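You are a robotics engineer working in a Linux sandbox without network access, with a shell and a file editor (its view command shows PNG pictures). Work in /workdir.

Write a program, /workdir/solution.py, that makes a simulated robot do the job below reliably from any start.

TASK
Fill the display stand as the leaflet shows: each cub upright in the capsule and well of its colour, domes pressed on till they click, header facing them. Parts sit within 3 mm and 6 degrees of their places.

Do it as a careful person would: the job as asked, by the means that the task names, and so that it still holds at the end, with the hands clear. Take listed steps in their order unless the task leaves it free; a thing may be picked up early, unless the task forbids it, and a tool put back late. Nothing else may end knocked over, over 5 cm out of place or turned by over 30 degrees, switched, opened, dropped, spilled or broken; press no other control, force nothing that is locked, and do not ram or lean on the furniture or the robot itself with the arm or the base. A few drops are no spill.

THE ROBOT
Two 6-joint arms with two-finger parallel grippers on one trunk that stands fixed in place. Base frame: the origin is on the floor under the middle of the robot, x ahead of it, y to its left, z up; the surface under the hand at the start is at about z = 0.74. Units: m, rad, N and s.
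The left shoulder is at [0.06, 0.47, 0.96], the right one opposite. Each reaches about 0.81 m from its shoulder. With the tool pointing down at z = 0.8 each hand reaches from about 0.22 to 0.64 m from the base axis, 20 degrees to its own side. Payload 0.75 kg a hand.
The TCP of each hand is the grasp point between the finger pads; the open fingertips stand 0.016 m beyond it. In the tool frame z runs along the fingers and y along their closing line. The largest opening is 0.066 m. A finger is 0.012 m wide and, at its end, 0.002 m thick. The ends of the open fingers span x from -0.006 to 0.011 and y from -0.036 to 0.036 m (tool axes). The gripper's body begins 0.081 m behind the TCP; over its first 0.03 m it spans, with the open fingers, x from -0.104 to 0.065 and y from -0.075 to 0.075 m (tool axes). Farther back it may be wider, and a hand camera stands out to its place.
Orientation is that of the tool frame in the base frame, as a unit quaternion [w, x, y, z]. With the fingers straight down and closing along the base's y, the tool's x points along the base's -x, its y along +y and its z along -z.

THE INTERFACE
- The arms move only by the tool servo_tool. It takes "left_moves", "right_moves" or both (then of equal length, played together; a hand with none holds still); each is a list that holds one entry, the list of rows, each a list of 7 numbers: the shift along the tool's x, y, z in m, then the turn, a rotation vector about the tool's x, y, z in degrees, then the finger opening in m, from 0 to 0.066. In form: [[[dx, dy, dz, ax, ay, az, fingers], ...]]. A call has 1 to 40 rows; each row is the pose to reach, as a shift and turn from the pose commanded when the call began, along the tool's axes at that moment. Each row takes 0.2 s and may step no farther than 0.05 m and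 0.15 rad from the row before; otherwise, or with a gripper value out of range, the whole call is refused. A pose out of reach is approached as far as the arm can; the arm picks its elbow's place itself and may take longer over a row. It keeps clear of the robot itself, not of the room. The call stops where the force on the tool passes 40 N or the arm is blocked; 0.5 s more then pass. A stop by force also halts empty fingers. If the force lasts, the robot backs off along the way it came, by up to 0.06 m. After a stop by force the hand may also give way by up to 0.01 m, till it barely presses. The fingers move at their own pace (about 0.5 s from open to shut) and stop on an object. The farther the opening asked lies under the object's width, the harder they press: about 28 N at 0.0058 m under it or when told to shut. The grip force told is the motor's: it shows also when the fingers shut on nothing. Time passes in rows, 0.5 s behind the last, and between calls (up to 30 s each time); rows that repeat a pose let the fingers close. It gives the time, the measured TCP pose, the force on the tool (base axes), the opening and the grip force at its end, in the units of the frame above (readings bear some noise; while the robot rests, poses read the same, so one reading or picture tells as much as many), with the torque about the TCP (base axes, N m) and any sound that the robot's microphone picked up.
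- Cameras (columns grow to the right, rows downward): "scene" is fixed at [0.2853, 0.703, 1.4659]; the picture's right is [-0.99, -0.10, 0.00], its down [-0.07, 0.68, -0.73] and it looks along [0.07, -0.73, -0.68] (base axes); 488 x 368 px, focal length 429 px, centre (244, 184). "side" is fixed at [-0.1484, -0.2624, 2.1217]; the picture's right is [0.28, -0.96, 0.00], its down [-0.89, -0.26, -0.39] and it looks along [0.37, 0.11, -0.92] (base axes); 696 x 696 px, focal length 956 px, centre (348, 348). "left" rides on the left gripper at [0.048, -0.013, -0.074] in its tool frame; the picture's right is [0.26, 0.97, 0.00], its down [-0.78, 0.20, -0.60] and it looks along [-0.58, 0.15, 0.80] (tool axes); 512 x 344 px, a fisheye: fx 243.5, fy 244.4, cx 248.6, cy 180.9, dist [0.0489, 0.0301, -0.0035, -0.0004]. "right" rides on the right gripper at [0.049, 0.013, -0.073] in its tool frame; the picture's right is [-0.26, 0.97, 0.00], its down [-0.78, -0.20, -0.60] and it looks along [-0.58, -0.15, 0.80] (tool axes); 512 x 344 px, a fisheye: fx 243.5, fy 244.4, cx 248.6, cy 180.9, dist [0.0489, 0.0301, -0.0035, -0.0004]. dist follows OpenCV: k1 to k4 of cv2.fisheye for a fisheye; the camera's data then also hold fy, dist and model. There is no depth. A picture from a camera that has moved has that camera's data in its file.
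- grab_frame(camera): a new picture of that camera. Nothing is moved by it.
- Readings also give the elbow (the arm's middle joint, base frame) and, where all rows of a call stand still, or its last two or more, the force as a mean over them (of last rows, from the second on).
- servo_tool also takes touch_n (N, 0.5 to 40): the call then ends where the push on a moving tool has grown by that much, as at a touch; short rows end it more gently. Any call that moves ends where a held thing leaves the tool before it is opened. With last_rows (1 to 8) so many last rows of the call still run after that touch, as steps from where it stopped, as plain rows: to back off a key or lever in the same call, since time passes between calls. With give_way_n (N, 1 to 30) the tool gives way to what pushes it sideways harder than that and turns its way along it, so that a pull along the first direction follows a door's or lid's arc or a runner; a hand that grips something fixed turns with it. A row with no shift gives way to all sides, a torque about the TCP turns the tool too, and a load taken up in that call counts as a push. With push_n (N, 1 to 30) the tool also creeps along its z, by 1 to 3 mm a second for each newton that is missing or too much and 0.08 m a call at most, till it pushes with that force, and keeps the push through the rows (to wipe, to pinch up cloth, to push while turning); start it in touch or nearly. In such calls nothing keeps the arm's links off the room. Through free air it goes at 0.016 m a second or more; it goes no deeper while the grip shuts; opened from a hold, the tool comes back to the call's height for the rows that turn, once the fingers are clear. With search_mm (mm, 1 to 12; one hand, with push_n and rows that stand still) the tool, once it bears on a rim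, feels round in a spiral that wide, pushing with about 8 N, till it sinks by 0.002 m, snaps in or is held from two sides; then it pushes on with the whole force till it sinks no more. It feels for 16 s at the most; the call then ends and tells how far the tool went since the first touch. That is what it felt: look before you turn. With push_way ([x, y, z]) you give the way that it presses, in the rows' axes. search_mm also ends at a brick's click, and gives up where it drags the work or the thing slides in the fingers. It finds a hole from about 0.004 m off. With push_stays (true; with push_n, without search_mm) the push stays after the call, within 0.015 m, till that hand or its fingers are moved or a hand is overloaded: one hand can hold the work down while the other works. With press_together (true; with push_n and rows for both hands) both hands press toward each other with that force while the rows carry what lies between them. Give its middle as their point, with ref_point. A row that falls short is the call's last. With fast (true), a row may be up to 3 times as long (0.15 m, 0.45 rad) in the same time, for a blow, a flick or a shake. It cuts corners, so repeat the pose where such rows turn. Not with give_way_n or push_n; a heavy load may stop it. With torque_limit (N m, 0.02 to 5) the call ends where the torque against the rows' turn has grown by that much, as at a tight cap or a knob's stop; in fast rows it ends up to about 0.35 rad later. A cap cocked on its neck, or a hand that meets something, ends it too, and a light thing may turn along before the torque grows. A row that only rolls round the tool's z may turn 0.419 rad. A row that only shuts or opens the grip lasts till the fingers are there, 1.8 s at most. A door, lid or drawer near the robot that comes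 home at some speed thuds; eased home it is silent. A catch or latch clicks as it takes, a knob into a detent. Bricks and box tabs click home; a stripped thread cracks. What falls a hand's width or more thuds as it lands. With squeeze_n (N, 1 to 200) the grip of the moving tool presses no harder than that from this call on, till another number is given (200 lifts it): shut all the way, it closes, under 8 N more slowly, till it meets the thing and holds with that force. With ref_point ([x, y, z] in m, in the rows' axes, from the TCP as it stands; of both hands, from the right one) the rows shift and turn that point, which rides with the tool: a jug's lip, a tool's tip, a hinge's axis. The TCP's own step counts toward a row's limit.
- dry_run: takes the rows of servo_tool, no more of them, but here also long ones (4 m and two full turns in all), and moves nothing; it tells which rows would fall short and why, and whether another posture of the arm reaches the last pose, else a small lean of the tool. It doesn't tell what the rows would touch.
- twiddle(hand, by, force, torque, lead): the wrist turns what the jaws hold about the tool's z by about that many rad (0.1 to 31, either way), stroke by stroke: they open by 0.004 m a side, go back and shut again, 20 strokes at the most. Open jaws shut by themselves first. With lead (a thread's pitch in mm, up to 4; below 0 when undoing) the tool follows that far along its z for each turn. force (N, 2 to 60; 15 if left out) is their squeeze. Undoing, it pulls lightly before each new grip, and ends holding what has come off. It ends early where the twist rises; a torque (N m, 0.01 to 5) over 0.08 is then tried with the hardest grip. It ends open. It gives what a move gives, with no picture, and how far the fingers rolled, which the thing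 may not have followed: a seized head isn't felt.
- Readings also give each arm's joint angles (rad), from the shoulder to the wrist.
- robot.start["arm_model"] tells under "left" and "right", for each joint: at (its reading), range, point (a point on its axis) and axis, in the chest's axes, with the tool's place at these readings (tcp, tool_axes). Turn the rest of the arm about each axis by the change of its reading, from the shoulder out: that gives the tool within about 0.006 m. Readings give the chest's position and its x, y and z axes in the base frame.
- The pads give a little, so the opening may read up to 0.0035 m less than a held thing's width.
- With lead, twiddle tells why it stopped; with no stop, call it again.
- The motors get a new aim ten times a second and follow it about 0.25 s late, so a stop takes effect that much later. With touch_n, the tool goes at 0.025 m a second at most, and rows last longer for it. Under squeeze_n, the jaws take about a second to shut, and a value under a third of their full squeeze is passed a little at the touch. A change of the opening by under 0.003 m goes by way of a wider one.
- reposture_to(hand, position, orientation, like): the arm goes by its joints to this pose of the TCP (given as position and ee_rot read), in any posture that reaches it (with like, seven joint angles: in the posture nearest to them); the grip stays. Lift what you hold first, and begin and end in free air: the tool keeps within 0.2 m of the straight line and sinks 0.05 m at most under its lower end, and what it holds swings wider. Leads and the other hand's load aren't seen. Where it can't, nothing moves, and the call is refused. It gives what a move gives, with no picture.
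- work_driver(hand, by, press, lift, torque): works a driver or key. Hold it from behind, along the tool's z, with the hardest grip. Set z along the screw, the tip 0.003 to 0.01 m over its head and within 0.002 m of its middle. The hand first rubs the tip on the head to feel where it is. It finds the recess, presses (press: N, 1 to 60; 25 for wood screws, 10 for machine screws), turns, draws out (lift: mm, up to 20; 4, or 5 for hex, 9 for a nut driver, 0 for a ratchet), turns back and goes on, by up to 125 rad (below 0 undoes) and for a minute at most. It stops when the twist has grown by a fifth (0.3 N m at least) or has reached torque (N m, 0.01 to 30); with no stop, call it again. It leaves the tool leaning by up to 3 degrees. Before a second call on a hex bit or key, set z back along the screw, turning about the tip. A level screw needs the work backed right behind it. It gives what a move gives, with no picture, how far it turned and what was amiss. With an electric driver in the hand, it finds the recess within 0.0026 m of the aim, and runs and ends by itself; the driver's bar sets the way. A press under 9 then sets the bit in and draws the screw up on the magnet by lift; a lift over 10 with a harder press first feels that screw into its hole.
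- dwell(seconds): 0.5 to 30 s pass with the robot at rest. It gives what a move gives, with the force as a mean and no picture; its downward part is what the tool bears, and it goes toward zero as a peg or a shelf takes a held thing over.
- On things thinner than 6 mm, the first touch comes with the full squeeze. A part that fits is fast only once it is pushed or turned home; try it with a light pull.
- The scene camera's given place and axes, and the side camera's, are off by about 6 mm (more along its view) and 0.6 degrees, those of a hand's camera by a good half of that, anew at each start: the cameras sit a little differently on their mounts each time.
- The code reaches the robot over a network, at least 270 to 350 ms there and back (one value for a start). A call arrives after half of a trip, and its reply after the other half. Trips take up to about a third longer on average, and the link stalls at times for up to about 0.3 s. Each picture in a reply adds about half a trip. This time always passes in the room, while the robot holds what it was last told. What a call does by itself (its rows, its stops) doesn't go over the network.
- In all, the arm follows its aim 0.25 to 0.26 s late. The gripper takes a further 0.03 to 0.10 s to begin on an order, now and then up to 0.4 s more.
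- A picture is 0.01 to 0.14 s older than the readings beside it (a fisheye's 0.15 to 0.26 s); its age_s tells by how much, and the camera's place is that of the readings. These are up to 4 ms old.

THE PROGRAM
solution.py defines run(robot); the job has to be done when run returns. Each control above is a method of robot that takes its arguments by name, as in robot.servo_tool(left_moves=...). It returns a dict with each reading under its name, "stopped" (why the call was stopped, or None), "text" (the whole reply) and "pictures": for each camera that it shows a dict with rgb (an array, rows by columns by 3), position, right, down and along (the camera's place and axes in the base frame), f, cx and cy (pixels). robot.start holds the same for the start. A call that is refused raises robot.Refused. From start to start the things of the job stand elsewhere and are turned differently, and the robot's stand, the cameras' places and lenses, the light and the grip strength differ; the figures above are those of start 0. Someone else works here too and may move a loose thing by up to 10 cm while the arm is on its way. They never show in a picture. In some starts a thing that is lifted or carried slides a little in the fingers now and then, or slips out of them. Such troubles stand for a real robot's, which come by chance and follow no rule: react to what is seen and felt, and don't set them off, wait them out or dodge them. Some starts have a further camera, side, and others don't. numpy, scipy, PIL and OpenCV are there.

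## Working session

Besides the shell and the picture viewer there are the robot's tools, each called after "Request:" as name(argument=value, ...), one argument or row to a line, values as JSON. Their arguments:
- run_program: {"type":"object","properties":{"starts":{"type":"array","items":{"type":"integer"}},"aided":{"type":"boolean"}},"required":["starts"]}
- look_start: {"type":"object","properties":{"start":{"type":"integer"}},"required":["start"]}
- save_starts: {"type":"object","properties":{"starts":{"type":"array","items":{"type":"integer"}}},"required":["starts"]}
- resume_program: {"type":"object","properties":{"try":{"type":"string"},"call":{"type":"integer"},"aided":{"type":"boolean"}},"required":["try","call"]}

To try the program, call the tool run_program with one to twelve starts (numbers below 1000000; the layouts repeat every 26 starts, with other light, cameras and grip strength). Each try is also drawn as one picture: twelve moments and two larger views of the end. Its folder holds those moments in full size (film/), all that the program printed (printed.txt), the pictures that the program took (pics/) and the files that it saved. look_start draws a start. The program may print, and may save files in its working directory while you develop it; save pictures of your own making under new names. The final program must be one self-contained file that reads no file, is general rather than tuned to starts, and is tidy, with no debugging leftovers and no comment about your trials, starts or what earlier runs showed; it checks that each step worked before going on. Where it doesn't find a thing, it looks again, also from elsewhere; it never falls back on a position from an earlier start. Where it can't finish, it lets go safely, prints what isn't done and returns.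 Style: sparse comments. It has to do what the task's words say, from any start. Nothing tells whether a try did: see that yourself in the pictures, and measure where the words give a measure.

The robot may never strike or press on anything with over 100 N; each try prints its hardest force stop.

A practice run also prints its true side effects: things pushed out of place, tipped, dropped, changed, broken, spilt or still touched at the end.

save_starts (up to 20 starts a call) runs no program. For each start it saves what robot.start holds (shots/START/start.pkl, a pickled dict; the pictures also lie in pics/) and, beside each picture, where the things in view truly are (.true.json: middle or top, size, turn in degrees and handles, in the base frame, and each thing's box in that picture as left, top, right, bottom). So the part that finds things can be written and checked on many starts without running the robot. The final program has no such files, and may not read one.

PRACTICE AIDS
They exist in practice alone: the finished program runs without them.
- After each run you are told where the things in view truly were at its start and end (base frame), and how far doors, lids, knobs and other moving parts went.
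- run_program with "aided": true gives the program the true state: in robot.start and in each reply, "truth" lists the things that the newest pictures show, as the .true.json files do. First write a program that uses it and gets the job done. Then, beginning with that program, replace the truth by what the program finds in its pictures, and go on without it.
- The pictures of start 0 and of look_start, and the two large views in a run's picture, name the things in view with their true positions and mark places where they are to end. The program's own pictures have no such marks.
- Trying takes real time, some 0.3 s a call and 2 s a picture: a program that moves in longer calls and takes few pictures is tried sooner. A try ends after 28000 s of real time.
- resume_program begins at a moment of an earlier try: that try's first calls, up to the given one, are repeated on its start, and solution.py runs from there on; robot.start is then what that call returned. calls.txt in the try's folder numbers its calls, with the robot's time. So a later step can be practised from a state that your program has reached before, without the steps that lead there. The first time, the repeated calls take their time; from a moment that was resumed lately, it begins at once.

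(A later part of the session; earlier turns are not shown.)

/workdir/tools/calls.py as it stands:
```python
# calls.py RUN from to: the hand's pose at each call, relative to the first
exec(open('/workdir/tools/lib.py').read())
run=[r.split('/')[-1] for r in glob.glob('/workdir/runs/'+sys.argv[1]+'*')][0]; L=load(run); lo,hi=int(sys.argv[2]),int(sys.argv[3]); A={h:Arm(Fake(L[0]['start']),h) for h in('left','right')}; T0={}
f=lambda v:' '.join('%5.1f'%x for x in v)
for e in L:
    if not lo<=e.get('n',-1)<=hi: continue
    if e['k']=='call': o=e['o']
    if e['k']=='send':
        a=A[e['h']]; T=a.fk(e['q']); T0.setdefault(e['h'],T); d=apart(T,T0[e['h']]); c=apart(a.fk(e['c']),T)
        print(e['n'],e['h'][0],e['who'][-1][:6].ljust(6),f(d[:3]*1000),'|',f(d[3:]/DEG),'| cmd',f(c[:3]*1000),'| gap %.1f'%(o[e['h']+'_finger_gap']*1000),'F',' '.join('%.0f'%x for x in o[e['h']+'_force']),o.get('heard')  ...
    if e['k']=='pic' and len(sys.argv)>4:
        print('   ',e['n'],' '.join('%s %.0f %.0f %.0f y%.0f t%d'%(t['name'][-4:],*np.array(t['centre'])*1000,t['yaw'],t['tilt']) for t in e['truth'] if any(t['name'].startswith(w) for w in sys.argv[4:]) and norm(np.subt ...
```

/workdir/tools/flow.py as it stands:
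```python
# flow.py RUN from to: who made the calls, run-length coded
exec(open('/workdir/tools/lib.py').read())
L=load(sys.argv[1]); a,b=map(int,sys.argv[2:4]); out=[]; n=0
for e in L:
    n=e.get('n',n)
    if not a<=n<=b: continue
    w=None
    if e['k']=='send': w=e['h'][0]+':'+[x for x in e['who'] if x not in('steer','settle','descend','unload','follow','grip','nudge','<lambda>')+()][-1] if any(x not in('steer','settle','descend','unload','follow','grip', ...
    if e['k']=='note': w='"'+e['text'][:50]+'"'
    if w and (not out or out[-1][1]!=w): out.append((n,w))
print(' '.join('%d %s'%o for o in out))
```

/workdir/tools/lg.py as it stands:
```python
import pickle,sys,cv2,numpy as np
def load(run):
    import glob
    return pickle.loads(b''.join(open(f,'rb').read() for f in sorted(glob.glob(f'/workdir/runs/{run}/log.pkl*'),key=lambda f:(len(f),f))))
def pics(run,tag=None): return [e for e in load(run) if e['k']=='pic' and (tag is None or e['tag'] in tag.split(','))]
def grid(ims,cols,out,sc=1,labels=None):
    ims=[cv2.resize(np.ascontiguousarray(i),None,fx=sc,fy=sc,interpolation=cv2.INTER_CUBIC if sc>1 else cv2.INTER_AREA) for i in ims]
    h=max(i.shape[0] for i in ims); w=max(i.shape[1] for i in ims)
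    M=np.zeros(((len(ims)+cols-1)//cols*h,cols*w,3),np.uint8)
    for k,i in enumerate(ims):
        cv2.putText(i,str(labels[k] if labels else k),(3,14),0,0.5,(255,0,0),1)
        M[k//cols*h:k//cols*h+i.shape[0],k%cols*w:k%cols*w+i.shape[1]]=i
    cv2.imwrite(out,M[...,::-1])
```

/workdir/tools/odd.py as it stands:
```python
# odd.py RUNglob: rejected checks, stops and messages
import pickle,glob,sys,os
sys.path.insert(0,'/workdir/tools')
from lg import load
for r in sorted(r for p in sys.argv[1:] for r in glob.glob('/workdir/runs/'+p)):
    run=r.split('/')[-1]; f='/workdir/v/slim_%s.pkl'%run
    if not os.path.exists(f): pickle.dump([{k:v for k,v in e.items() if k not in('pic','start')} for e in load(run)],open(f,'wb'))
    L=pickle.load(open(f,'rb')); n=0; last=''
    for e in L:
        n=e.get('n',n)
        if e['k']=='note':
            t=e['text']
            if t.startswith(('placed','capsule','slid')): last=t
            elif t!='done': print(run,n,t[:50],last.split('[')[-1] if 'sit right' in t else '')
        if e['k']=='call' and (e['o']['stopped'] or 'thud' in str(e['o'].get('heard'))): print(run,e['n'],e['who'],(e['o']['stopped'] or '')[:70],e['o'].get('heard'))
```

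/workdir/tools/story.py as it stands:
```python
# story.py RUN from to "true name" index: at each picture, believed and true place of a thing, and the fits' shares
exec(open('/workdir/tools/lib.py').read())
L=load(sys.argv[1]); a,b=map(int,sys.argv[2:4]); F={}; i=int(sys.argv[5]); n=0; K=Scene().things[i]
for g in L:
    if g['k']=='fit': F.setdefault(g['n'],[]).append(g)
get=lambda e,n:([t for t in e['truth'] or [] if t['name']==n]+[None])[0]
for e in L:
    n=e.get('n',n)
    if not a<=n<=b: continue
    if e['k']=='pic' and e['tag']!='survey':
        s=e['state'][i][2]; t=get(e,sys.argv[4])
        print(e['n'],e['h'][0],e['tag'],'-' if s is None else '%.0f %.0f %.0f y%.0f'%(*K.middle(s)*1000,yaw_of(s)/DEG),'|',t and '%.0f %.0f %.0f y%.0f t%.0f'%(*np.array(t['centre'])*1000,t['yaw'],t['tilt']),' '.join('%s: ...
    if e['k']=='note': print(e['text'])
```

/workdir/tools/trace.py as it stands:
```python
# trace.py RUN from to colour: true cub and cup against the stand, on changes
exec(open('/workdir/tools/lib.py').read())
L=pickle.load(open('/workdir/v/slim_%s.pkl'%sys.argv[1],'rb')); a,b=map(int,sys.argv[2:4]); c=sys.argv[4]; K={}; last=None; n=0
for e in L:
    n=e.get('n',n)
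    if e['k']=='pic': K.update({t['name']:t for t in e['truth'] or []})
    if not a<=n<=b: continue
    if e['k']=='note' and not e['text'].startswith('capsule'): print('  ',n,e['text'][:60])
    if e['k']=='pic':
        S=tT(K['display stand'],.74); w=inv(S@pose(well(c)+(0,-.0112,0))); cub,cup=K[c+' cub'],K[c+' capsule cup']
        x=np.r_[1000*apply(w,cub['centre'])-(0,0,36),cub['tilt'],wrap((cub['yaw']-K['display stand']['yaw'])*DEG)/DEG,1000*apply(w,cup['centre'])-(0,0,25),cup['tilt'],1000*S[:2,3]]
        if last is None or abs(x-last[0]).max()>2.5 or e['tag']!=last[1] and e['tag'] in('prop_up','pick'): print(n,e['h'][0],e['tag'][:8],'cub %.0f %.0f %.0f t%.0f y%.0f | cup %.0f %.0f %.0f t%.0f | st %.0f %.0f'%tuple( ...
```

Request:
run_program(
  starts=[22,30,61,64,29,54,59,69],
  aided=true,
)

```text
start 22: the program ran to its end; ended at 1607 s after 694 calls; force stops 0; side effects: none; picture: runs/040_start22/film.png
truly, at the start (base frame, m): display stand middle [0.558, -0.004, 0.759], turned 45.0 degrees; well insert middle [0.37, -0.015, 0.747], turned -93.0 degrees; header card middle [0.615, 0.273, 0.801], turned -100.0 degrees; pink capsule cup middle [0.329, -0.178, 0.751], turned 106.0 degrees; pink cub middle [0.352, 0.204, 0.758], turned -173.0 degrees; blue capsule cup middle [0.615, -0.161, 0.751], turned 72.0 degrees; blue cub middle [0.514, 0.177, 0.762], turned 3.0 degrees; yellow capsule cup middle [0.439, -0.329, 0.755], turned 94.0 degrees; yellow cub middle [0.764, 0.267, 0.758], turned -110.0 degrees; capsule dome middle [0.458, -0.175, 0.755], turned 109.0 degrees; capsule dome middle [0.529, -0.288, 0.759], turned 145.0 degrees; capsule dome middle [0.608, -0.337, 0.759], turned -15.0 degrees; capsule tray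 middle [0.511, -0.336, 0.748], turned -94.0 degrees; cub tray middle [0.494, 0.24, 0.748], turned -85.0 degrees
truly, at the end (base frame, m): display stand middle [0.561, -0.003, 0.759], turned 44.0 degrees; well insert middle [0.569, -0.011, 0.755], turned 44.0 degrees; header card middle [0.536, 0.023, 0.803], turned 44.0 degrees; pink capsule cup middle [0.521, -0.058, 0.765], turned -4.0 degrees; pink cub middle [0.521, -0.058, 0.776], turned 44.0 degrees; blue capsule cup middle [0.569, -0.011, 0.765], turned 119.0 degrees; blue cub middle [0.57, -0.012, 0.776], turned 43.0 degrees; yellow capsule cup middle [0.622, 0.031, 0.769], turned -15.0 degrees; yellow cub middle [0.616, 0.037, 0.778], turned 45.0 degrees; capsule dome middle [0.569, -0.011, 0.787], turned 172.0 degrees; capsule dome middle [0.521, -0.058, 0.787], turned 95.0 degrees; capsule dome middle [0.618, 0.037, 0.789], turned 56.0 degrees; road wheel middle [0.455, 0.649, 0.751], turned -90.0 degrees; drive gear middle [0.522, 0.645, 0.757], turned 30.0 degrees; capsule tray middle [0.511, -0.336, 0.748], turned -94.0 degrees; gear tray middle [0.49, 0.705, 0.748], turned -90.0 degrees
the stand could not be made out
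the blue cub would not go into its seat
the yellow dome does not sit right
not done: yellow cub
calls 694 cpu 124 t 1607.2 MB 503

start 30: the program ran to its end; ended at 1152 s after 499 calls; force stops 0; side effects: none; picture: runs/040_start30/film.png
truly, at the start (base frame, m): display stand middle [0.555, 0.171, 0.759], turned -123.0 degrees; well insert middle [0.348, 0.384, 0.747], turned -96.0 degrees; header card middle [0.586, 0.47, 0.801], turned -102.0 degrees; pink capsule cup middle [0.497, -0.294, 0.751], turned 84.0 degrees; pink cub middle [0.685, 0.486, 0.758], turned -60.0 degrees; blue capsule cup middle [0.443, 0.007, 0.751], turned 44.0 degrees; blue cub middle [0.323, 0.236, 0.758], turned 107.0 degrees; yellow capsule cup middle [0.298, -0.139, 0.751], turned -150.0 degrees; yellow cub middle [0.387, 0.532, 0.758], turned -162.0 degrees; capsule dome middle [0.361, 0.108, 0.755], turned -156.0 degrees; capsule dome middle [0.585, -0.108, 0.759], turned 131.0 degrees; capsule dome middle [0.396, -0.275, 0.755], turned -72.0 degrees; cub tray middle [0.47, 0.4, 0.748], turned -90.0 degrees; capsule tray middle [0.49, -0.15, 0.748], turned -90.0 degrees; card holder middle [0.585, 0.47, 0.752], turned -102.0 degrees
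truly, at the end (base frame, m): display stand middle [0.557, 0.17, 0.759], turned -122.0 degrees; well insert middle [0.548, 0.177, 0.755], turned -122.0 degrees; header card middle [0.588, 0.152, 0.803], turned -122.0 degrees; pink capsule cup middle [0.584, 0.234, 0.765], turned 63.0 degrees; pink cub middle [0.583, 0.235, 0.776], turned -123.0 degrees; blue capsule cup middle [0.548, 0.177, 0.765], turned 135.0 degrees; blue cub middle [0.547, 0.177, 0.776], turned -122.0 degrees; yellow capsule cup middle [0.512, 0.119, 0.765], turned -168.0 degrees; yellow cub middle [0.512, 0.119, 0.776], turned -122.0 degrees; capsule dome middle [0.584, 0.234, 0.787], turned 6.0 degrees; capsule dome middle [0.512, 0.119, 0.787], turned 128.0 degrees; capsule dome middle [0.548, 0.177, 0.787], turned -31.0 degrees; cub tray middle [0.47, 0.4, 0.748], turned -90.0 degrees; card holder middle [0.585, 0.47, 0.752], turned -102.0 degrees; road wheel middle [0.455, 0.799, 0.751], turned -90.0 degrees
done
calls 499 cpu 74 t 1151.7 MB 463

start 61: the program ran to its end; ended at 929 s after 435 calls; force stops 0; side effects: none; picture: runs/040_start61/film.png
truly, at the start (base frame, m): display stand middle [0.515, -0.025, 0.759], turned -88.0 degrees; well insert middle [0.356, 0.018, 0.747], turned -91.0 degrees; header card middle [0.643, 0.186, 0.801], turned -120.0 degrees; pink capsule cup middle [0.354, -0.178, 0.751], turned -18.0 degrees; pink cub middle [0.63, 0.001, 0.758], turned -162.0 degrees; blue capsule cup middle [0.49, -0.3, 0.755], turned 12.0 degrees; blue cub middle [0.416, 0.363, 0.758], turned -161.0 degrees; yellow capsule cup middle [0.352, -0.485, 0.751], turned -12.0 degrees; yellow cub middle [0.482, 0.356, 0.758], turned 149.0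 degrees; capsule dome middle [0.299, -0.294, 0.755], turned 62.0 degrees; capsule dome middle [0.492, -0.486, 0.755], turned 149.0 degrees; capsule dome middle [0.693, -0.35, 0.755], turned 77.0 degrees; cub tray middle [0.47, 0.2, 0.748], turned -90.0 degrees; capsule tray middle [0.49, -0.35, 0.748], turned -90.0 degrees; card holder middle [0.642, 0.187, 0.752], turned -120.0 degrees
truly, at the end (base frame, m): display stand middle [0.517, -0.022, 0.759], turned -88.0 degrees; well insert middle [0.506, -0.021, 0.755], turned -88.0 degrees; header card middle [0.553, -0.021, 0.803], turned -88.0 degrees; pink capsule cup middle [0.504, 0.046, 0.765], turned 80.0 degrees; pink cub middle [0.503, 0.046, 0.776], turned -87.0 degrees; blue capsule cup middle [0.506, -0.022, 0.765], turned -16.0 degrees; blue cub middle [0.506, -0.022, 0.776], turned -88.0 degrees; yellow capsule cup middle [0.508, -0.089, 0.765], turned -151.0 degrees; yellow cub middle [0.507, -0.089, 0.776], turned -87.0 degrees; capsule dome middle [0.506, -0.021, 0.787], turned -46.0 degrees; capsule dome middle [0.504, 0.046, 0.787], turned 147.0 degrees; capsule dome middle [0.508, -0.089, 0.787], turned 147.0 degrees; road wheel middle [0.455, 0.599, 0.751], turned -90.0 degrees; collar middle [0.454, 0.658, 0.75], turned -90.0 degrees; drive gear middle [0.522, 0.595, 0.757], turned 30.0 degrees; capsule tray middle [0.49, -0.35, 0.748], turned -90.0 degrees
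done
calls 435 cpu 71 t 928.4 MB 459

start 64: the program ran to its end; ended at 1197 s after 495 calls; force stops 0; side effects: none; picture: runs/040_start64/film.png
truly, at the start (base frame, m): display stand middle [0.424, -0.063, 0.759], turned -107.0 degrees; well insert middle [0.288, -0.09, 0.747], turned 97.0 degrees; header card middle [0.561, 0.215, 0.801], turned -102.0 degrees; pink capsule cup middle [0.486, -0.272, 0.755], turned 101.0 degrees; pink cub middle [0.286, 0.102, 0.758], turned -9.0 degrees; blue capsule cup middle [0.483, -0.355, 0.755], turned -130.0 degrees; blue cub middle [0.405, 0.223, 0.762], turned 75.0 degrees; yellow capsule cup middle [0.527, -0.491, 0.751], turned 160.0 degrees; yellow cub middle [0.59, 0.051, 0.758], turned 29.0 degrees; capsule dome middle [0.334, -0.274, 0.759], turned 35.0 degrees; capsule dome middle [0.59, -0.1, 0.755], turned -68.0 degrees; capsule dome middle [0.669, -0.422, 0.755], turned 140.0 degrees; capsule tray middle [0.409, -0.337, 0.748], turned -94.0 degrees; cub tray middle [0.42, 0.201, 0.748], turned -106.0 degrees; card holder middle [0.56, 0.216, 0.752], turned -102.0 degrees
truly, at the end (base frame, m): display stand middle [0.425, -0.062, 0.759], turned -107.0 degrees; well insert middle [0.413, -0.058, 0.755], turned -107.0 degrees; header card middle [0.459, -0.072, 0.803], turned -107.0 degrees; pink capsule cup middle [0.433, 0.007, 0.765], turned -149.0 degrees; pink cub middle [0.432, 0.008, 0.776], turned -107.0 degrees; blue capsule cup middle [0.414, -0.058, 0.765], turned 148.0 degrees; blue cub middle [0.413, -0.057, 0.776], turned -106.0 degrees; yellow capsule cup middle [0.394, -0.123, 0.765], turned -19.0 degrees; yellow cub middle [0.393, -0.123, 0.776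], turned -107.0 degrees; capsule dome middle [0.433, 0.007, 0.787], turned -14.0 degrees; capsule dome middle [0.413, -0.058, 0.787], turned 8.0 degrees; capsule dome middle [0.394, -0.123, 0.787], turned -100.0 degrees; road wheel middle [0.405, 0.599, 0.751], turned -90.0 degrees; capsule tray middle [0.409, -0.337, 0.748], turned -94.0 degrees; gear tray middle [0.44, 0.655, 0.748], turned -90.0 degrees; cub tray middle [0.42, 0.201, 0.748], turned -106.0 degrees
the fingers met something over the yellow cub
the fingers met something over the yellow cub
the fingers met something over the yellow cub
done
calls 495 cpu 96 t 1196.4 MB 358

start 29: the program ran to its end; ended at 1034 s after 449 calls; force stops 0; side effects: none; picture: runs/040_start29/film.png
truly, at the start (base frame, m): display stand middle [0.523, 0.003, 0.759], turned -81.0 degrees; well insert middle [0.343, 0.042, 0.747], turned 95.0 degrees; header card middle [0.589, 0.323, 0.801], turned -106.0 degrees; pink capsule cup middle [0.637, -0.357, 0.751], turned -26.0 degrees; pink cub middle [0.418, -0.075, 0.758], turned 96.0 degrees; blue capsule cup middle [0.644, -0.101, 0.751], turned -85.0 degrees; blue cub middle [0.342, 0.364, 0.758], turned 161.0 degrees; yellow capsule cup middle [0.327, -0.225, 0.751], turned -16.0 degrees; yellow cub middle [0.415, 0.07, 0.758], turned -146.0 degrees; capsule dome middle [0.316, -0.311, 0.755], turned 67.0 degrees; capsule dome middle [0.519, -0.379, 0.755], turned 51.0 degrees; capsule dome middle [0.454, -0.217, 0.759], turned -108.0 degrees; capsule tray middle [0.49, -0.25, 0.748], turned -90.0 degrees; cub tray middle [0.47, 0.3, 0.748], turned -90.0 degrees; card holder middle [0.588, 0.324, 0.752], turned -106.0 degrees
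truly, at the end (base frame, m): display stand middle [0.524, 0.004, 0.759], turned -81.0 degrees; well insert middle [0.513, 0.003, 0.755], turned -81.0 degrees; header card middle [0.559, 0.01, 0.803], turned -81.0 degrees; pink capsule cup middle [0.503, 0.07, 0.765], turned 62.0 degrees; pink cub middle [0.502, 0.07, 0.776], turned -81.0 degrees; blue capsule cup middle [0.513, 0.003, 0.765], turned -36.0 degrees; blue cub middle [0.514, 0.003, 0.776], turned -82.0 degrees; yellow capsule cup middle [0.524, -0.064, 0.765], turned 141.0 degrees; yellow cub middle [0.522, -0.065, 0.776], turned -80.0 degrees; capsule dome middle [0.503, 0.07, 0.787], turned -131.0 degrees; capsule dome middle [0.513, 0.003, 0.787], turned 29.0 degrees; capsule dome middle [0.524, -0.064, 0.787], turned -155.0 degrees; road wheel middle [0.455, 0.699, 0.751], turned -90.0 degrees; cub tray middle [0.47, 0.3, 0.748], turned -90.0 degrees; drive gear middle [0.522, 0.695, 0.757], turned 30.0 degrees; capsule tray middle [0.491, -0.25, 0.748], turned -90.0 degrees
done
calls 449 cpu 76 t 1033.5 MB 385

start 54: the program ran to its end; ended at 1064 s after 498 calls; force stops 0; side effects: none; picture: runs/040_start54/film.png
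truly, at the start (base frame, m): display stand middle [0.506, -0.041, 0.759], turned -80.0 degrees; well insert middle [0.351, -0.062, 0.747], turned -116.0 degrees; header card middle [0.57, 0.261, 0.801], turned -79.0 degrees; pink capsule cup middle [0.341, -0.464, 0.751], turned 71.0 degrees; pink cub middle [0.326, 0.082, 0.758], turned 153.0 degrees; blue capsule cup middle [0.438, -0.353, 0.755], turned 103.0 degrees; blue cub middle [0.419, 0.203, 0.762], turned -82.0 degrees; yellow capsule cup middle [0.278, -0.337, 0.751], turned -167.0 degrees; yellow cub middle [0.305, 0.199, 0.758], turned -46.0 degrees; capsule dome middle [0.282, -0.236, 0.755], turned -128.0 degrees; capsule dome middle [0.409, -0.265, 0.759], turned 113.0 degrees; capsule dome middle [0.527, -0.354, 0.759], turned -91.0 degrees; cub tray middle [0.401, 0.221, 0.748], turned -87.0 degrees; capsule tray middle [0.452, -0.315, 0.748], turned -91.0 degrees; card holder middle [0.569, 0.261, 0.752], turned -79.0 degrees; leaflet middle [0.74, -0.114, 0.873], turned -101.0 degrees
truly, at the end (base frame, m): display stand middle [0.509, -0.042, 0.759], turned -81.0 degrees; well insert middle [0.497, -0.044, 0.755], turned -81.0 degrees; header card middle [0.544, -0.036, 0.803], turned -81.0 degrees; pink capsule cup middle [0.487, 0.023, 0.765], turned -126.0 degrees; pink cub middle [0.487, 0.023, 0.776], turned -82.0 degrees; blue capsule cup middle [0.498, -0.044, 0.765], turned -126.0 degrees; blue cub middle [0.497, -0.045, 0.776], turned -81.0 degrees; yellow capsule cup middle [0.508, -0.111, 0.765], turned 119.0 degrees; yellow cub middle [0.507, -0.112, 0.776], turned -82.0 degrees; capsule dome middle [0.508, -0.111, 0.787], turned 150.0 degrees; capsule dome middle [0.487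, 0.023, 0.787], turned 73.0 degrees; capsule dome middle [0.498, -0.044, 0.787], turned 13.0 degrees; capsule tray middle [0.452, -0.315, 0.748], turned -91.0 degrees; cub tray middle [0.401, 0.221, 0.748], turned -87.0 degrees
done
calls 498 cpu 76 t 1064.1 MB 367

start 59: the program ran to its end; ended at 1015 s after 442 calls; force stops 0; side effects: none; picture: runs/040_start59/film.png
truly, at the start (base frame, m): display stand middle [0.43, -0.146, 0.759], turned 89.0 degrees; well insert middle [0.327, -0.074, 0.747], turned -83.0 degrees; header card middle [0.566, 0.074, 0.801], turned -95.0 degrees; pink capsule cup middle [0.389, -0.33, 0.756], turned -73.0 degrees; pink cub middle [0.527, -0.071, 0.758], turned 18.0 degrees; blue capsule cup middle [0.497, -0.535, 0.751], turned 121.0 degrees; blue cub middle [0.394, 0.165, 0.762], turned 99.0 degrees; yellow capsule cup middle [0.561, -0.223, 0.751], turned -162.0 degrees; yellow cub middle [0.484, 0.04, 0.758], turned 46.0 degrees; capsule dome middle [0.296, -0.237, 0.755], turned 57.0 degrees; capsule dome middle [0.44, -0.438, 0.759], turned -90.0 degrees; capsule dome middle [0.368, -0.401, 0.759], turned 170.0 degrees; cub tray middle [0.421, 0.18, 0.748], turned -84.0 degrees; capsule tray middle [0.44, -0.4, 0.748], turned -90.0 degrees; card holder middle [0.565, 0.074, 0.752], turned -95.0 degrees
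truly, at the end (base frame, m): display stand middle [0.431, -0.144, 0.759], turned 89.0 degrees; well insert middle [0.443, -0.144, 0.755], turned 89.0 degrees; header card middle [0.395, -0.143, 0.803], turned 89.0 degrees; pink capsule cup middle [0.441, -0.212, 0.765], turned 14.0 degrees; pink cub middle [0.443, -0.212, 0.776], turned 90.0 degrees; blue capsule cup middle [0.443, -0.144, 0.765], turned 164.0 degrees; blue cub middle [0.443, -0.144, 0.776], turned 91.0 degrees; yellow capsule cup middle [0.445, -0.076, 0.765], turned -114.0 degrees; yellow cub middle [0.446, -0.076, 0.776], turned 89.0 degrees; capsule dome middle [0.445, -0.076, 0.787], turned -105.0 degrees; capsule dome middle [0.443, -0.144, 0.787], turned 102.0 degrees; capsule dome middle [0.441, -0.212, 0.787], turned 56.0 degrees; road wheel middle [0.405, 0.549, 0.751], turned -90.0 degrees; capsule tray middle [0.44, -0.4, 0.748], turned -90.0 degrees; gear tray middle [0.44, 0.605, 0.748], turned -90.0 degrees; drive gear middle [0.472, 0.545, 0.757], turned 30.0 degrees
done
calls 442 cpu 77 t 1014.5 MB 466

start 69: the program ran to its end; ended at 1524 s after 615 calls; force stops 0; side effects: none; picture: runs/040_start69/film.png
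truly, at the start (base frame, m): display stand middle [0.499, -0.078, 0.759], turned 102.0 degrees; well insert middle [0.358, -0.113, 0.747], turned 107.0 degrees; header card middle [0.663, 0.146, 0.801], turned -92.0 degrees; pink capsule cup middle [0.331, -0.413, 0.751], turned -24.0 degrees; pink cub middle [0.734, 0.187, 0.758], turned -180.0 degrees; blue capsule cup middle [0.532, -0.24, 0.751], turned -172.0 degrees; blue cub middle [0.476, 0.282, 0.758], turned -2.0 degrees; yellow capsule cup middle [0.525, -0.428, 0.755], turned 87.0 degrees; yellow cub middle [0.575, 0.069, 0.758], turned -13.0 degrees; capsule dome middle [0.619, -0.249, 0.755], turned -118.0 degrees; capsule dome middle [0.393, -0.536, 0.755], turned 156.0 degrees; capsule dome middle [0.456, -0.438, 0.759], turned -5.0 degrees; cub tray middle [0.47, 0.15, 0.748], turned -90.0 degrees; capsule tray middle [0.49, -0.4, 0.748], turned -90.0 degrees; card holder middle [0.661, 0.146, 0.752], turned -92.0 degrees; leaflet middle [0.782, -0.225, 0.873], turned -94.0 degrees
truly, at the end (base frame, m): display stand middle [0.501, -0.077, 0.759], turned 102.0 degrees; well insert middle [0.512, -0.074, 0.755], turned 102.0 degrees; header card middle [0.466, -0.084, 0.803], turned 102.0 degrees; pink capsule cup middle [0.526, -0.14, 0.765], turned 157.0 degrees; pink cub middle [0.526, -0.14, 0.776], turned 102.0 degrees; blue capsule cup middle [0.512, -0.074, 0.765], turned -168.0 degrees; blue cub middle [0.513, -0.074, 0.776], turned 103.0 degrees; yellow capsule cup middle [0.498, -0.007, 0.765], turned -93.0 degrees; yellow cub middle [0.499, -0.007, 0.776], turned 102.0 degrees; capsule dome middle [0.526, -0.14, 0.787], turned -104.0 degrees; capsule dome middle [0.498, -0.007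, 0.787], turned 137.0 degrees; capsule dome middle [0.512, -0.074, 0.787], turned -172.0 degrees; road wheel middle [0.455, 0.549, 0.751], turned -90.0 degrees; collar middle [0.454, 0.608, 0.75], turned -90.0 degrees; capsule tray middle [0.49, -0.4, 0.748], turned -90.0 degrees; gear tray middle [0.49, 0.605, 0.748], turned -90.0 degrees
the blue cub does not sit right
the blue cub does not sit right
done
calls 615 cpu 103 t 1523.9 MB 409
```

```bash
cd /workdir && export OMP_NUM_THREADS=1 && python3 tools/odd.py '040*' 2>&1 | cut -c1-200 | head -40; python3 tools/trace.py 040_start22 330 694 yellow | head -60; python3 tools/flow.py 040_start22 200 660
```

```text
040_start22 219 the stand could not be made out 
040_start22 375 the blue cub would not go into its seat 
040_start22 611 the yellow dome does not sit right 1.  1.6 2.7 8.1]
040_start22 694 not done: yellow cub 
040_start64 272 the fingers met something over the yellow cub 
040_start64 283 the fingers met something over the yellow cub 
040_start64 299 the fingers met something over the yellow cub 
040_start69 333 the blue cub does not sit right  3.5  1.8 12.  -0.3]
040_start69 373 the blue cub does not sit right 2.3 1.7 7.  3.8]
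331 r approach cub 266 64 -18 t0 y-154 | cup 2 -0 0 t0 | st 560 -3
333 r pick cub 266 64 -18 t0 y-154 | cup 2 -0 0 t0 | st 560 -3
   375 the blue cub would not go into its seat
   427 placed blue cub [ 0.7  1.8  0.1 -0.2]
443 l pick cub 264 61 31 t1 y-154 | cup 2 -0 0 t0 | st 560 -3
445 l set_down cub -1 325 27 t7 y91 | cup 2 -0 0 t0 | st 560 -3
454 l approach cub -1 326 -18 t0 y92 | cup 2 -0 0 t0 | st 560 -3
456 l pick cub -1 326 -18 t0 y92 | cup 2 -0 0 t0 | st 560 -3
462 l pick cub 1 328 28 t0 y92 | cup 2 -0 0 t0 | st 560 -3
465 l see_both cub -4 -0 35 t4 y-1 | cup 2 -0 0 t0 | st 560 -3
468 l see_both cub -1 -1 20 t3 y1 | cup 2 -0 0 t0 | st 560 -3
470 l see_both cub 2 -2 9 t5 y1 | cup 2 -0 0 t0 | st 560 -3
473 l see_both cub 2 -4 2 t8 y1 | cup 2 -2 1 t3 | st 560 -3
480 l check cub 0 -0 0 t0 y13 | cup -1 -0 0 t0 | st 560 -3
   480 placed yellow cub [ 0.9  0.7  1.5 11.9]
485 r pick cub 0 -0 0 t0 y13 | cup -1 -0 0 t0 | st 560 -3
505 r see_both cub 2 -1 0 t0 y13 | cup 2 -0 0 t0 | st 560 -3
   514 placed pink dome [1.3 0.5 2.  0.5]
518 r pick cub 2 -1 0 t0 y13 | cup 1 -1 0 t0 | st 560 -3
   540 placed blue dome [ 0.7  2.6  0.5 -0.9]
597 l see_both cub 2 -1 1 t5 y13 | cup 0 -0 2 t5 | st 561 -3
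610 l inspect cub 1 0 0 t0 y9 | cup 1 0 0 t0 | st 561 -3
   611 placed yellow dome [1.  1.6 2.7 8.1]
   611 the yellow dome does not sit right
617 l pick cub 1 0 0 t0 y9 | cup 1 0 0 t0 | st 561 -3
636 l see_both cub -1 2 2 t41 y1 | cup -2 -7 4 t19 | st 561 -3
   642 placed yellow dome [0.]
651 l pick cub -1 2 2 t41 y1 | cup -1 -7 4 t19 | st 561 -3
   687 slid [0.9 0.  1.3 0. ]
   692 placed card [0.4 0.  0.6 0. ]
   694 not done: yellow cub
200 l:take 201 l:rise 204 l:travel 219 "the stand could not be made out" 220 l:travel 222 l:set_down 225 l:release 226 l:rise 228 l:travel 230 l:pick 233 l:take 234 l:rise 237 l:travel 240 l:glide 241 l:put_in 243 l:glide 247 l:sink 250 l:release 251 l:rise 253 "placed yellow cup [0.7 0.6 0.7 0. ]" 254 l:travel 258 l:pick 263 l:take 264 l:rise 268 l:travel 270 l:set_down 273 l:release 275 l:rise 278 l:travel 279 r:travel 281 r:pick 285 r:take 286 r:rise 289 r:travel 292 r:glide 296 r:sink 299 r:release 303 r:rise 305 "placed pink cub [ 1.4  0.   2.8 -0.5]" 306 r:travel 308 l:travel 310 l:pick 314 l:take 315 l:rise 318 l:travel 320 l:set_down 323 l:release 325 l:rise 328 l:travel 330 r:travel 332 r:pick 336 r:take 337 r:rise 342 r:travel 345 r:glide 351 r:sink 354 r:put_in 355 r:glide 358 r:sink 361 r:put_in 362 r:glide 365 r:sink 368 r:put_in 369 r:glide 372 r:sink 375 r:put_in 375 "the blue cub would not go into its seat" 376 r:rise 378 r:travel 380 r:set_down 383 r:release 385 r:rise 387 r:travel 389 r:pick 395 r:take 396 r:rise 401 r:travel 404 r:glide 412 r:sink 415 r:put_in 416 r:glide 418 r:sink 421 r:release 425 r:rise 427 "placed blue cub [ 0.7  1.8  0.1 -0.2]" 429 r:travel 430 l:travel 436 l:pick 440 l:take 441 l:rise 444 l:travel 446 l:set_down 449 l:release 451 l:rise 453 l:travel 455 l:pick 459 l:take 460 l:rise 464 l:travel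 467 l:glide 471 l:sink 474 l:release 478 l:rise 480 "placed yellow cub [ 0.9  0.7  1.5 11.9]" 481 l:travel 482 r:travel 484 r:pick 489 r:take 490 r:rise 495 r:travel 498 r:glide 499 r:put_in 501 r:glide 503 r:sink 506 r:put_in 507 "capsule pink dome [ 1.2  0.2  2.5 -5.8]" 508 r:swivel 510 "capsule pink dome [ 1.1  0.2  3.1 -0.3]" 511 r:release 512 r:rise 514 "placed pink dome [1.3 0.5 2.  0.5]" 515 r:travel 517 r:pick 520 r:take 521 r:rise 524 r:travel 527 r:glide 528 r:put_in 530 r:glide 532 r:sink 535 r:put_in 536 "capsule blue dome [ 0.4  1.7  2.1 -1.5]" 537 r:release 538 r:rise 540 "placed blue dome [ 0.7  2.6  0.5 -0.9]" 541 r:travel 543 r:pick 546 r:take 547 r:rise 550 r:travel 552 r:set_down 555 r:release 556 r:rise 559 r:travel 560 l:travel 562 l:pick 568 l:take 569 l:rise 572 l:travel 583 l:glide 584 l:put_in 586 l:glide 595 l:sink 598 l:bear_down 604 l:put_in 605 l:release 606 l:rise 609 l:travel 611 "placed yellow dome [1.  1.6 2.7 8.1]" 611 "the yellow dome does not sit right" 614 l:travel 616 l:pick 620 l:take 621 l:rise 624 l:travel 627 l:glide 628 l:put_in 630 l:glide 634 l:sink 637 l:put_in 638 "capsule yellow dome None" 639 l:release 640 l:rise 642 "placed yellow dome [0.]" 644 l:travel 650 l:pick 654 l:take 655 l:pick 656 l:rise 660 l:travel
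```

```bash
cd /workdir && export OMP_NUM_THREADS=1 && python3 tools/calls.py 040_start22 583 641 "yellow" "capsule dome" | cut -c1-200; cat tools/ims.py | head -20
```

```text
583 l glide    0.0   0.0   0.0 |   0.0   0.0   0.0 | cmd   4.9   4.8   1.7 | gap 43.5 F -10 5 5  
584 l grip     1.1   0.5   0.3 |   0.2  -0.2   0.0 | cmd   3.8   4.3   1.4 | gap 42.1 F -11 6 5  
    585  cub 619 37 776 y57 t0 dome 610 53 820 y65 t5
586 l glide    0.7   2.3 -11.3 |   0.6  -0.1   0.1 | cmd   4.3   4.7   0.2 | gap 42.1 F -9 4 6  
    587  cup 618 37 765 y-9 t0  cub 619 37 776 y57 t0 dome 610 55 809 y65 t4
588 l glide   -3.2  -6.2 -11.8 |   0.5   0.1   0.0 | cmd   4.7   3.3   0.8 | gap 42.1 F -9 4 6  
589 l glide   -2.8  -7.3 -12.0 |   0.6  -0.1   0.3 | cmd   4.4   3.9   1.0 | gap 42.1 F -9 5 6  
    590  cup 618 37 765 y-9 t0  cub 619 37 776 y57 t0 dome 607 46 808 y65 t4
591 l glide   -1.9  -8.1 -12.2 |   0.5  -0.0   0.1 | cmd   4.2   3.8   0.3 | gap 42.1 F -9 5 6  
    592  cup 618 37 765 y-9 t0  cub 619 37 776 y57 t0 dome 608 45 808 y65 t5
593 l glide    1.4 -11.2 -14.6 |   0.5  -0.1   0.4 | cmd   4.9   3.8   1.6 | gap 42.1 F -8 5 7  
    594  cup 618 37 765 y-9 t0  cub 619 37 776 y57 t0 dome 611 42 805 y65 t5
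595 l nudge    2.7 -11.5 -27.4 |   0.3  -0.5   0.4 | cmd   3.7   4.1  -3.1 | gap 42.1 F -9 4 8  
596 l unload   3.0 -11.3 -27.3 |   0.6  -0.6   0.3 | cmd   3.1   0.3  10.6 | gap 42.1 F -4 2 -0  
    597  cup 618 36 767 y-9 t5  cub 620 37 777 y57 t5 dome 612 42 793 y65 t5
598 l nudge    3.2 -11.5 -27.8 |  -0.6  -1.8   0.6 | cmd  -2.0   3.5  -3.7 | gap 42.1 F 9 -6 -1  
599 l nudge    2.6 -10.9 -28.8 |  -1.3  -2.8   0.6 | cmd  -5.9   6.0 -17.3 | gap 42.1 F 5 -4 5  
600 l nudge    2.3 -10.0 -29.6 |  -2.1  -3.8   0.6 | cmd  -9.7   8.4 -31.1 | gap 41.4 F 4 -2 10  
601 l nudge    2.5 -10.0 -30.0 |  -3.1  -4.8   0.5 | cmd -13.8  11.9 -45.3 | gap 41.4 F 4 -2 17  
602 l nudge    2.7 -10.3 -30.4 |  -4.0  -5.9   0.5 | cmd -17.6  16.0 -59.8 | gap 41.4 F 0 -1 23  
603 l nudge    3.0 -10.8 -30.7 |  -4.9  -7.0   0.2 | cmd -21.4  20.5 -74.7 | gap 41.4 F -3 4 31  
604 l unload   2.9 -10.8 -28.9 |  -4.8  -7.2   0.4 | cmd   3.4   1.1   8.2 | gap 41.4 F 6 -5 -4  
605 l grip     3.0 -10.6 -28.7 |  -4.8  -7.4   0.4 | cmd   3.4   0.9   8.0 | gap 64.4 F 8 -5 -5  
606 l steer    3.1 -10.2 -15.6 |  -3.9  -6.6   0.3 | cmd   5.7  -1.8  21.9 | gap 64.4 F 3 -1 -8  
607 l steer    4.0 -10.6  16.2 |  -4.9  -6.7   0.8 | cmd   2.4   0.9  16.3 | gap 64.4 F 11 -8 -7  
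609 l follow -36.5  -0.2  16.8 |  89.3 -68.2 -106.9 | cmd   0.6  -2.3   0.6 | gap 64.4 F -12 11 2  
    610 
    611 
614 l follow  -6.3   0.4   4.6 | -79.4 112.1 113.3 | cmd   5.8   2.6   1.7 | gap 64.4 F -12 7 4  
    615  cub 618 37 776 y53 t0 dome 606 45 786 y59 t26
616 l steer  -13.7   6.5 -14.1 | -81.8 106.4 111.6 | cmd   3.1  -0.5  16.6 | gap 64.4 F 15 -9 -6  
    617  cup 618 37 765 y-13 t0  cub 618 37 776 y53 t0 dome 606 45 786 y59 t26
618 l steer  -16.3   9.2 -39.1 | -83.5 107.0 109.4 | cmd  -0.9   1.8  -3.1 | gap 64.4 F 2 -1 3  
619 l steer  -15.0   8.3 -34.0 | -82.2 106.2 111.0 | cmd   4.2  -1.4  11.8 | gap 64.4 F -5 4 -1  
620 l grip   -14.4   7.3 -32.5 | -82.3 106.4 110.7 | cmd   3.6  -0.4  10.3 | gap 49.0 F 3 -2 0  
621 l steer  -13.1   6.0 -16.1 | -81.4 105.9 111.8 | cmd   5.2  -1.4  22.2 | gap 49.0 F 1 0 -6  
622 l steer  -14.4   7.3  12.7 | -82.2 106.4 110.8 | cmd   3.2   2.4  16.2 | gap 49.0 F 12 -8 -6  
    623 dome 606 43 832 y59 t25
624 l follow  -5.8   1.8   9.8 |  64.0 -111.5 -116.2 | cmd   5.2   2.9   1.0 | gap 48.7 F -16 9 3  
    625  cub 618 37 776 y52 t0 dome 612 36 829 y60 t20
    626  cub 618 37 776 y52 t0 dome 612 36 829 y60 t20
627 l glide   -1.4   3.7  -9.1 |  65.7 -111.0 -116.8 | cmd   2.9   5.2  -2.9 | gap 48.7 F -1 1 4  
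628 l grip    -1.1   3.6  -9.3 |  65.9 -111.5 -116.9 | cmd   2.6   5.3  -2.7 | gap 46.2 F 1 -1 4  
    629  cup 618 37 766 y-14 t0  cub 618 37 776 y52 t0 dome 615 38 807 y56 t19
630 l glide    0.3   2.9 -16.1 |  65.8 -111.9 -116.4 | cmd   2.3   5.5  -3.8 | gap 46.1 F 1 -1 4  
    631  cup 618 37 766 y-14 t0  cub 618 37 776 y52 t0 dome 616 38 801 y56 t19
632 l glide    0.0   2.7 -18.1 |  65.5 -111.7 -117.0 | cmd   1.9   5.1  -2.8 | gap 46.1 F -5 2 4  
    633  cup 618 36 766 y-14 t2  cub 618 36 776 y52 t2 dome 616 37 799 y56 t18
634 l nudge    1.4   1.7 -27.8 |  66.1 -112.2 -116.1 | cmd   0.5   6.1 -10.2 | gap 46.1 F -6 3 7 snap 
635 l unload   1.4   2.0 -27.6 |  66.0 -112.4 -116.2 | cmd   3.2   0.0  11.9 | gap 46.1 F 4 -3 -3  
    636  cup 621 30 769 y-15 t19  cub 616 37 778 y45 t41 dome 618 37 789 y56 t19
637 l unload   1.5   2.1 -27.3 |  66.1 -112.4 -116.3 | cmd   3.1   0.2  11.8 | gap 46.1 F 4 -2 -3  
    638  cup 621 30 769 y-15 t19  cub 616 37 778 y45 t41 dome 618 37 790 y56 t19
639 l grip     1.2   2.2 -29.2 |  66.2 -112.4 -116.1 | cmd   3.4   0.1  13.7 | gap 64.1 F 17 -11 -5  
640 l steer    1.0   1.5 -14.8 |  64.9 -111.8 -116.9 | cmd   7.5   0.9  23.4 | gap 64.1 F 1 -1 -5  
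641 l steer    2.4   0.6  14.5 |  65.2 -112.1 -116.6 | cmd   4.6   0.8  24.7 | gap 64.1 F 1 -2 -6  
# ims.py RUN from to [scale] [cols]: pictures with fitted models drawn
exec(open('/workdir/tools/lib.py').read())
run=[r.split('/')[-1] for r in glob.glob('/workdir/runs/'+sys.argv[1]+'*')][0]; L=load(run)
want=set()
for a in sys.argv[2].split(','):
    a=a.split('-'); want|=set(range(int(a[0]),int(a[-1])+1))
sc=float(sys.argv[3]) if len(sys.argv)>3 else 1; cols=int(sys.argv[4]) if len(sys.argv)>4 else 3; plain=len(sys.argv)>5
arms,V=views(run); P=[e for e in L if e['k']=='pic']; ims=[]; lab=[]
for e,v in zip(P,V):
    if e['n'] not in want: continue
    v.arm.offset=e['off']; im=show(v,sc)
    for g in L:
        if g['k']=='fit' and g['n']==e['n'] and not plain:
            t=Thing(*e['state'][g['i']][:2],g['T'])
            for ed in t.edges(apply(inv(t.T),v.pose[:3,3])): dots(im,v.project(apply(t.T,ed.points)),sc,r=1 if sc>1.2 else 0)
    ims.append(im); lab.append('%d %s'%(e['n'],e['tag']))
grid(ims,cols,'/workdir/v/a.png',1,lab)
```

```bash
cd /workdir && export OMP_NUM_THREADS=1 && python3 tools/calls.py 040_start22 552 583 "capsule dome" | cut -c1-200; python3 tools/ims.py 040_start22 561,563,571,594 1.3 2; python3 tools/story.py 040_start22 558 642 "capsule dome" 10 | cut -c1-200 | head -50
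```

```text
552 r steer    0.0   0.0   0.0 |   0.0   0.0   0.0 | cmd  -5.9  -0.8  -6.5 | gap 49.0 F 0 0 3  
553 r steer    0.4   0.7 -14.0 |   0.2  -0.3  -0.1 | cmd  -7.4  -1.2 -10.2 | gap 49.0 F -3 -8 7  
554 r unload   0.2  -0.2 -13.7 |  -0.2  -0.2  -0.2 | cmd  -1.0   2.9   3.1 | gap 49.0 F -2 -4 -0  
555 r grip     0.3   1.2 -13.0 |   0.1  -0.0  -0.4 | cmd  -1.1   1.5   2.4 | gap 64.2 F -1 -3 -0  
556 r steer    1.4   2.8   0.5 |  -0.8   0.3  -0.2 | cmd   0.8   5.3  13.6 | gap 64.2 F 0 1 -6  
557 r steer    1.9   3.4  34.5 |  -0.2   0.1  -0.6 | cmd  -1.2   3.4  11.2 | gap 64.2 F 6 8 -5  
559 r follow -111.1 -475.0 253.9 | -22.3  -1.6 147.6 | cmd  -0.6  -0.7   2.4 | gap 64.2 F 5 -1 2  
560 l follow   0.0   0.0   0.0 |   0.0   0.0   0.0 | cmd  -0.6  -2.9  -1.1 | gap 64.7 F -6 6 5  
    561 dome 382 -31 755 y24 t0
562 l steer    1.3 -18.6 -27.6 |  -0.2   0.3  -0.3 | cmd  -1.0  -0.6  -2.4 | gap 64.7 F -3 5 5  
    563 dome 382 -31 755 y24 t0
564 l steer    3.1 -22.1 -40.4 |  -0.8   0.2  -0.0 | cmd  -4.2   0.7  -8.3 | gap 64.8 F -6 10 11  
565 l unload   2.8 -22.6 -39.8 |  -1.1   0.2  -0.2 | cmd   2.1   1.0   3.6 | gap 64.9 F 2 -4 -2  
566 l steer    2.4 -21.5 -40.4 |  -3.0  -0.2   0.7 | cmd  -6.4   4.5 -13.9 | gap 65.0 F 2 2 10  
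567 l unload   2.2 -21.9 -39.9 |  -3.2  -0.2   0.7 | cmd   2.2   1.0   3.7 | gap 64.9 F 0 -2 -3  
568 l grip     2.2 -22.2 -38.9 |  -3.4  -0.2   0.5 | cmd   2.2   1.3   2.7 | gap 44.4 F -3 2 0  
569 l steer    1.7 -22.2 -27.1 |  -2.4   0.7   0.4 | cmd   6.1  -2.5  15.6 | gap 44.5 F -1 0 -7  
570 l steer    3.0 -22.5   5.9 |  -3.4  -0.3   0.6 | cmd   2.5   1.3  11.3 | gap 44.5 F 6 -8 -8  
    571 dome 384 -30 801 y28 t1
572 l follow 231.8  58.6  37.8 |  -2.3   0.2  34.7 | cmd   5.0   3.5   0.5 | gap 44.5 F -12 7 4  
    573 dome 606 50 833 y62 t2
    574 dome 606 50 833 y62 t2
575 l follow 111.6  93.9 105.9 |  34.1  15.4  48.6 | cmd   2.1  -2.5  14.7 | gap 44.4 F 2 -1 -5  
    576 dome 482 81 908 y72 t39
577 l follow 175.2 113.3 123.9 |  -1.6 -130.7 -123.5 | cmd   3.6   2.5  -1.8 | gap 44.4 F -9 4 2  
    578 dome 554 92 934 y177 t97
579 l follow  36.2  23.4  81.8 |  15.3  14.4  89.7 | cmd  -0.2  -1.1   5.1 | gap 44.5 F 6 -10 -0  
    580 dome 403 5 879 y116 t22
581 l follow 232.9  60.1  41.2 |  -3.6  -0.8  36.0 | cmd   3.8   3.6   0.2 | gap 43.9 F -10 5 5  
    582 dome 607 52 836 y63 t2
583 l glide  236.0  59.4  27.0 |  -4.0  -0.9  35.0 | cmd   4.9   4.8   1.7 | gap 43.5 F -10 5 5  
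561 l approach 381 -31 754 y40 | 569 -11 787 y172 t0 dom:0.45
563 l pick 383 -45 758 y40 | 569 -11 787 y172 t0 dom:0.34
571 l pick 382 -49 799 y40 | 569 -11 787 y172 t0 dom:0.11 dom:0.15
573 l see_both 614 34 831 y74 | 569 -11 787 y172 t0 dom:0.11 dom:0.17 sta:0.37 cup:0.43
574 l bring_over 614 34 831 y74 | 569 -11 787 y172 t0 sta:0.37
576 l look_around 487 74 895 y82 | 569 -11 787 y172 t0 sta:0.69
578 l look_around 557 83 922 y173 | 569 -11 787 y172 t0 sta:0.64
580 l look_around 418 3 870 y127 | 569 -11 787 y172 t0 sta:0.67
582 l see_both 616 35 834 y75 | 569 -11 787 y172 t0 dom:0.17 dom:0.17 sta:0.79 cup:0.78
585 l see_both 620 35 820 y74 | 569 -11 787 y172 t0 dom:0.26 dom:0.32 sta:0.79 cup:0.81
587 l see_both 620 37 809 y74 | 569 -11 787 y172 t0 dom:0.27 dom:0.37 sta:0.74 cup:0.78
590 l see_both 619 37 807 y74 | 569 -11 787 y172 t0 dom:0.41 dom:0.39 sta:0.69 cup:0.67
592 l see_both 619 37 808 y74 | 569 -11 787 y172 t0 dom:0.39 dom:0.42 sta:0.70 cup:0.73
594 l see_both 619 37 806 y75 | 569 -11 787 y172 t0 dom:0.40 dom:0.49 sta:0.70 cup:0.68
597 l see_both 620 36 794 y74 | 569 -11 787 y172 t0 dom:0.29 dom:0.29 sta:0.48 cup:0.17
610 l inspect 622 36 793 y74 | 569 -11 787 y172 t0 sta:0.87
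611 l check 622 36 793 y74 | 569 -11 787 y172 t0 sta:0.87 cup:0.92 cub:0.84
placed yellow dome [1.  1.6 2.7 8.1]
the yellow dome does not sit right
615 l approach 622 36 793 y74 | 569 -11 787 y172 t0 dom:0.56
617 l pick 609 44 799 y75 | 569 -11 787 y172 t0 dom:0.56
623 l pick 607 43 841 y77 | 569 -11 787 y172 t0 dom:0.54
625 l see_both 614 35 837 y74 | 569 -11 787 y172 t0 dom:0.68 sta:0.82 cup:0.89
626 l bring_over 614 34 837 y74 | 569 -11 787 y172 t0 sta:0.82
629 l see_both 619 36 818 y75 | 569 -11 787 y172 t0 dom:0.52 sta:0.83 cup:0.85
631 l see_both 619 36 809 y74 | 569 -11 787 y172 t0 dom:0.53 sta:0.85 cup:0.88
633 l see_both 620 37 807 y74 | 569 -11 787 y172 t0 dom:0.54 sta:0.81 cup:0.82
636 l see_both 621 36 798 y74 | 569 -11 787 y172 t0 dom:0.37 dom:0.25 sta:0.66 cup:0.19
638 l check 621 34 797 y74 | 569 -11 787 y172 t0 sta:0.66 cup:0.18 cub:0.30
capsule yellow dome None
642 l check 621 34 797 y74 | 569 -11 787 y172 t0 sta:0.69 cup:0.36 cub:0.20
placed yellow dome [0.]
```

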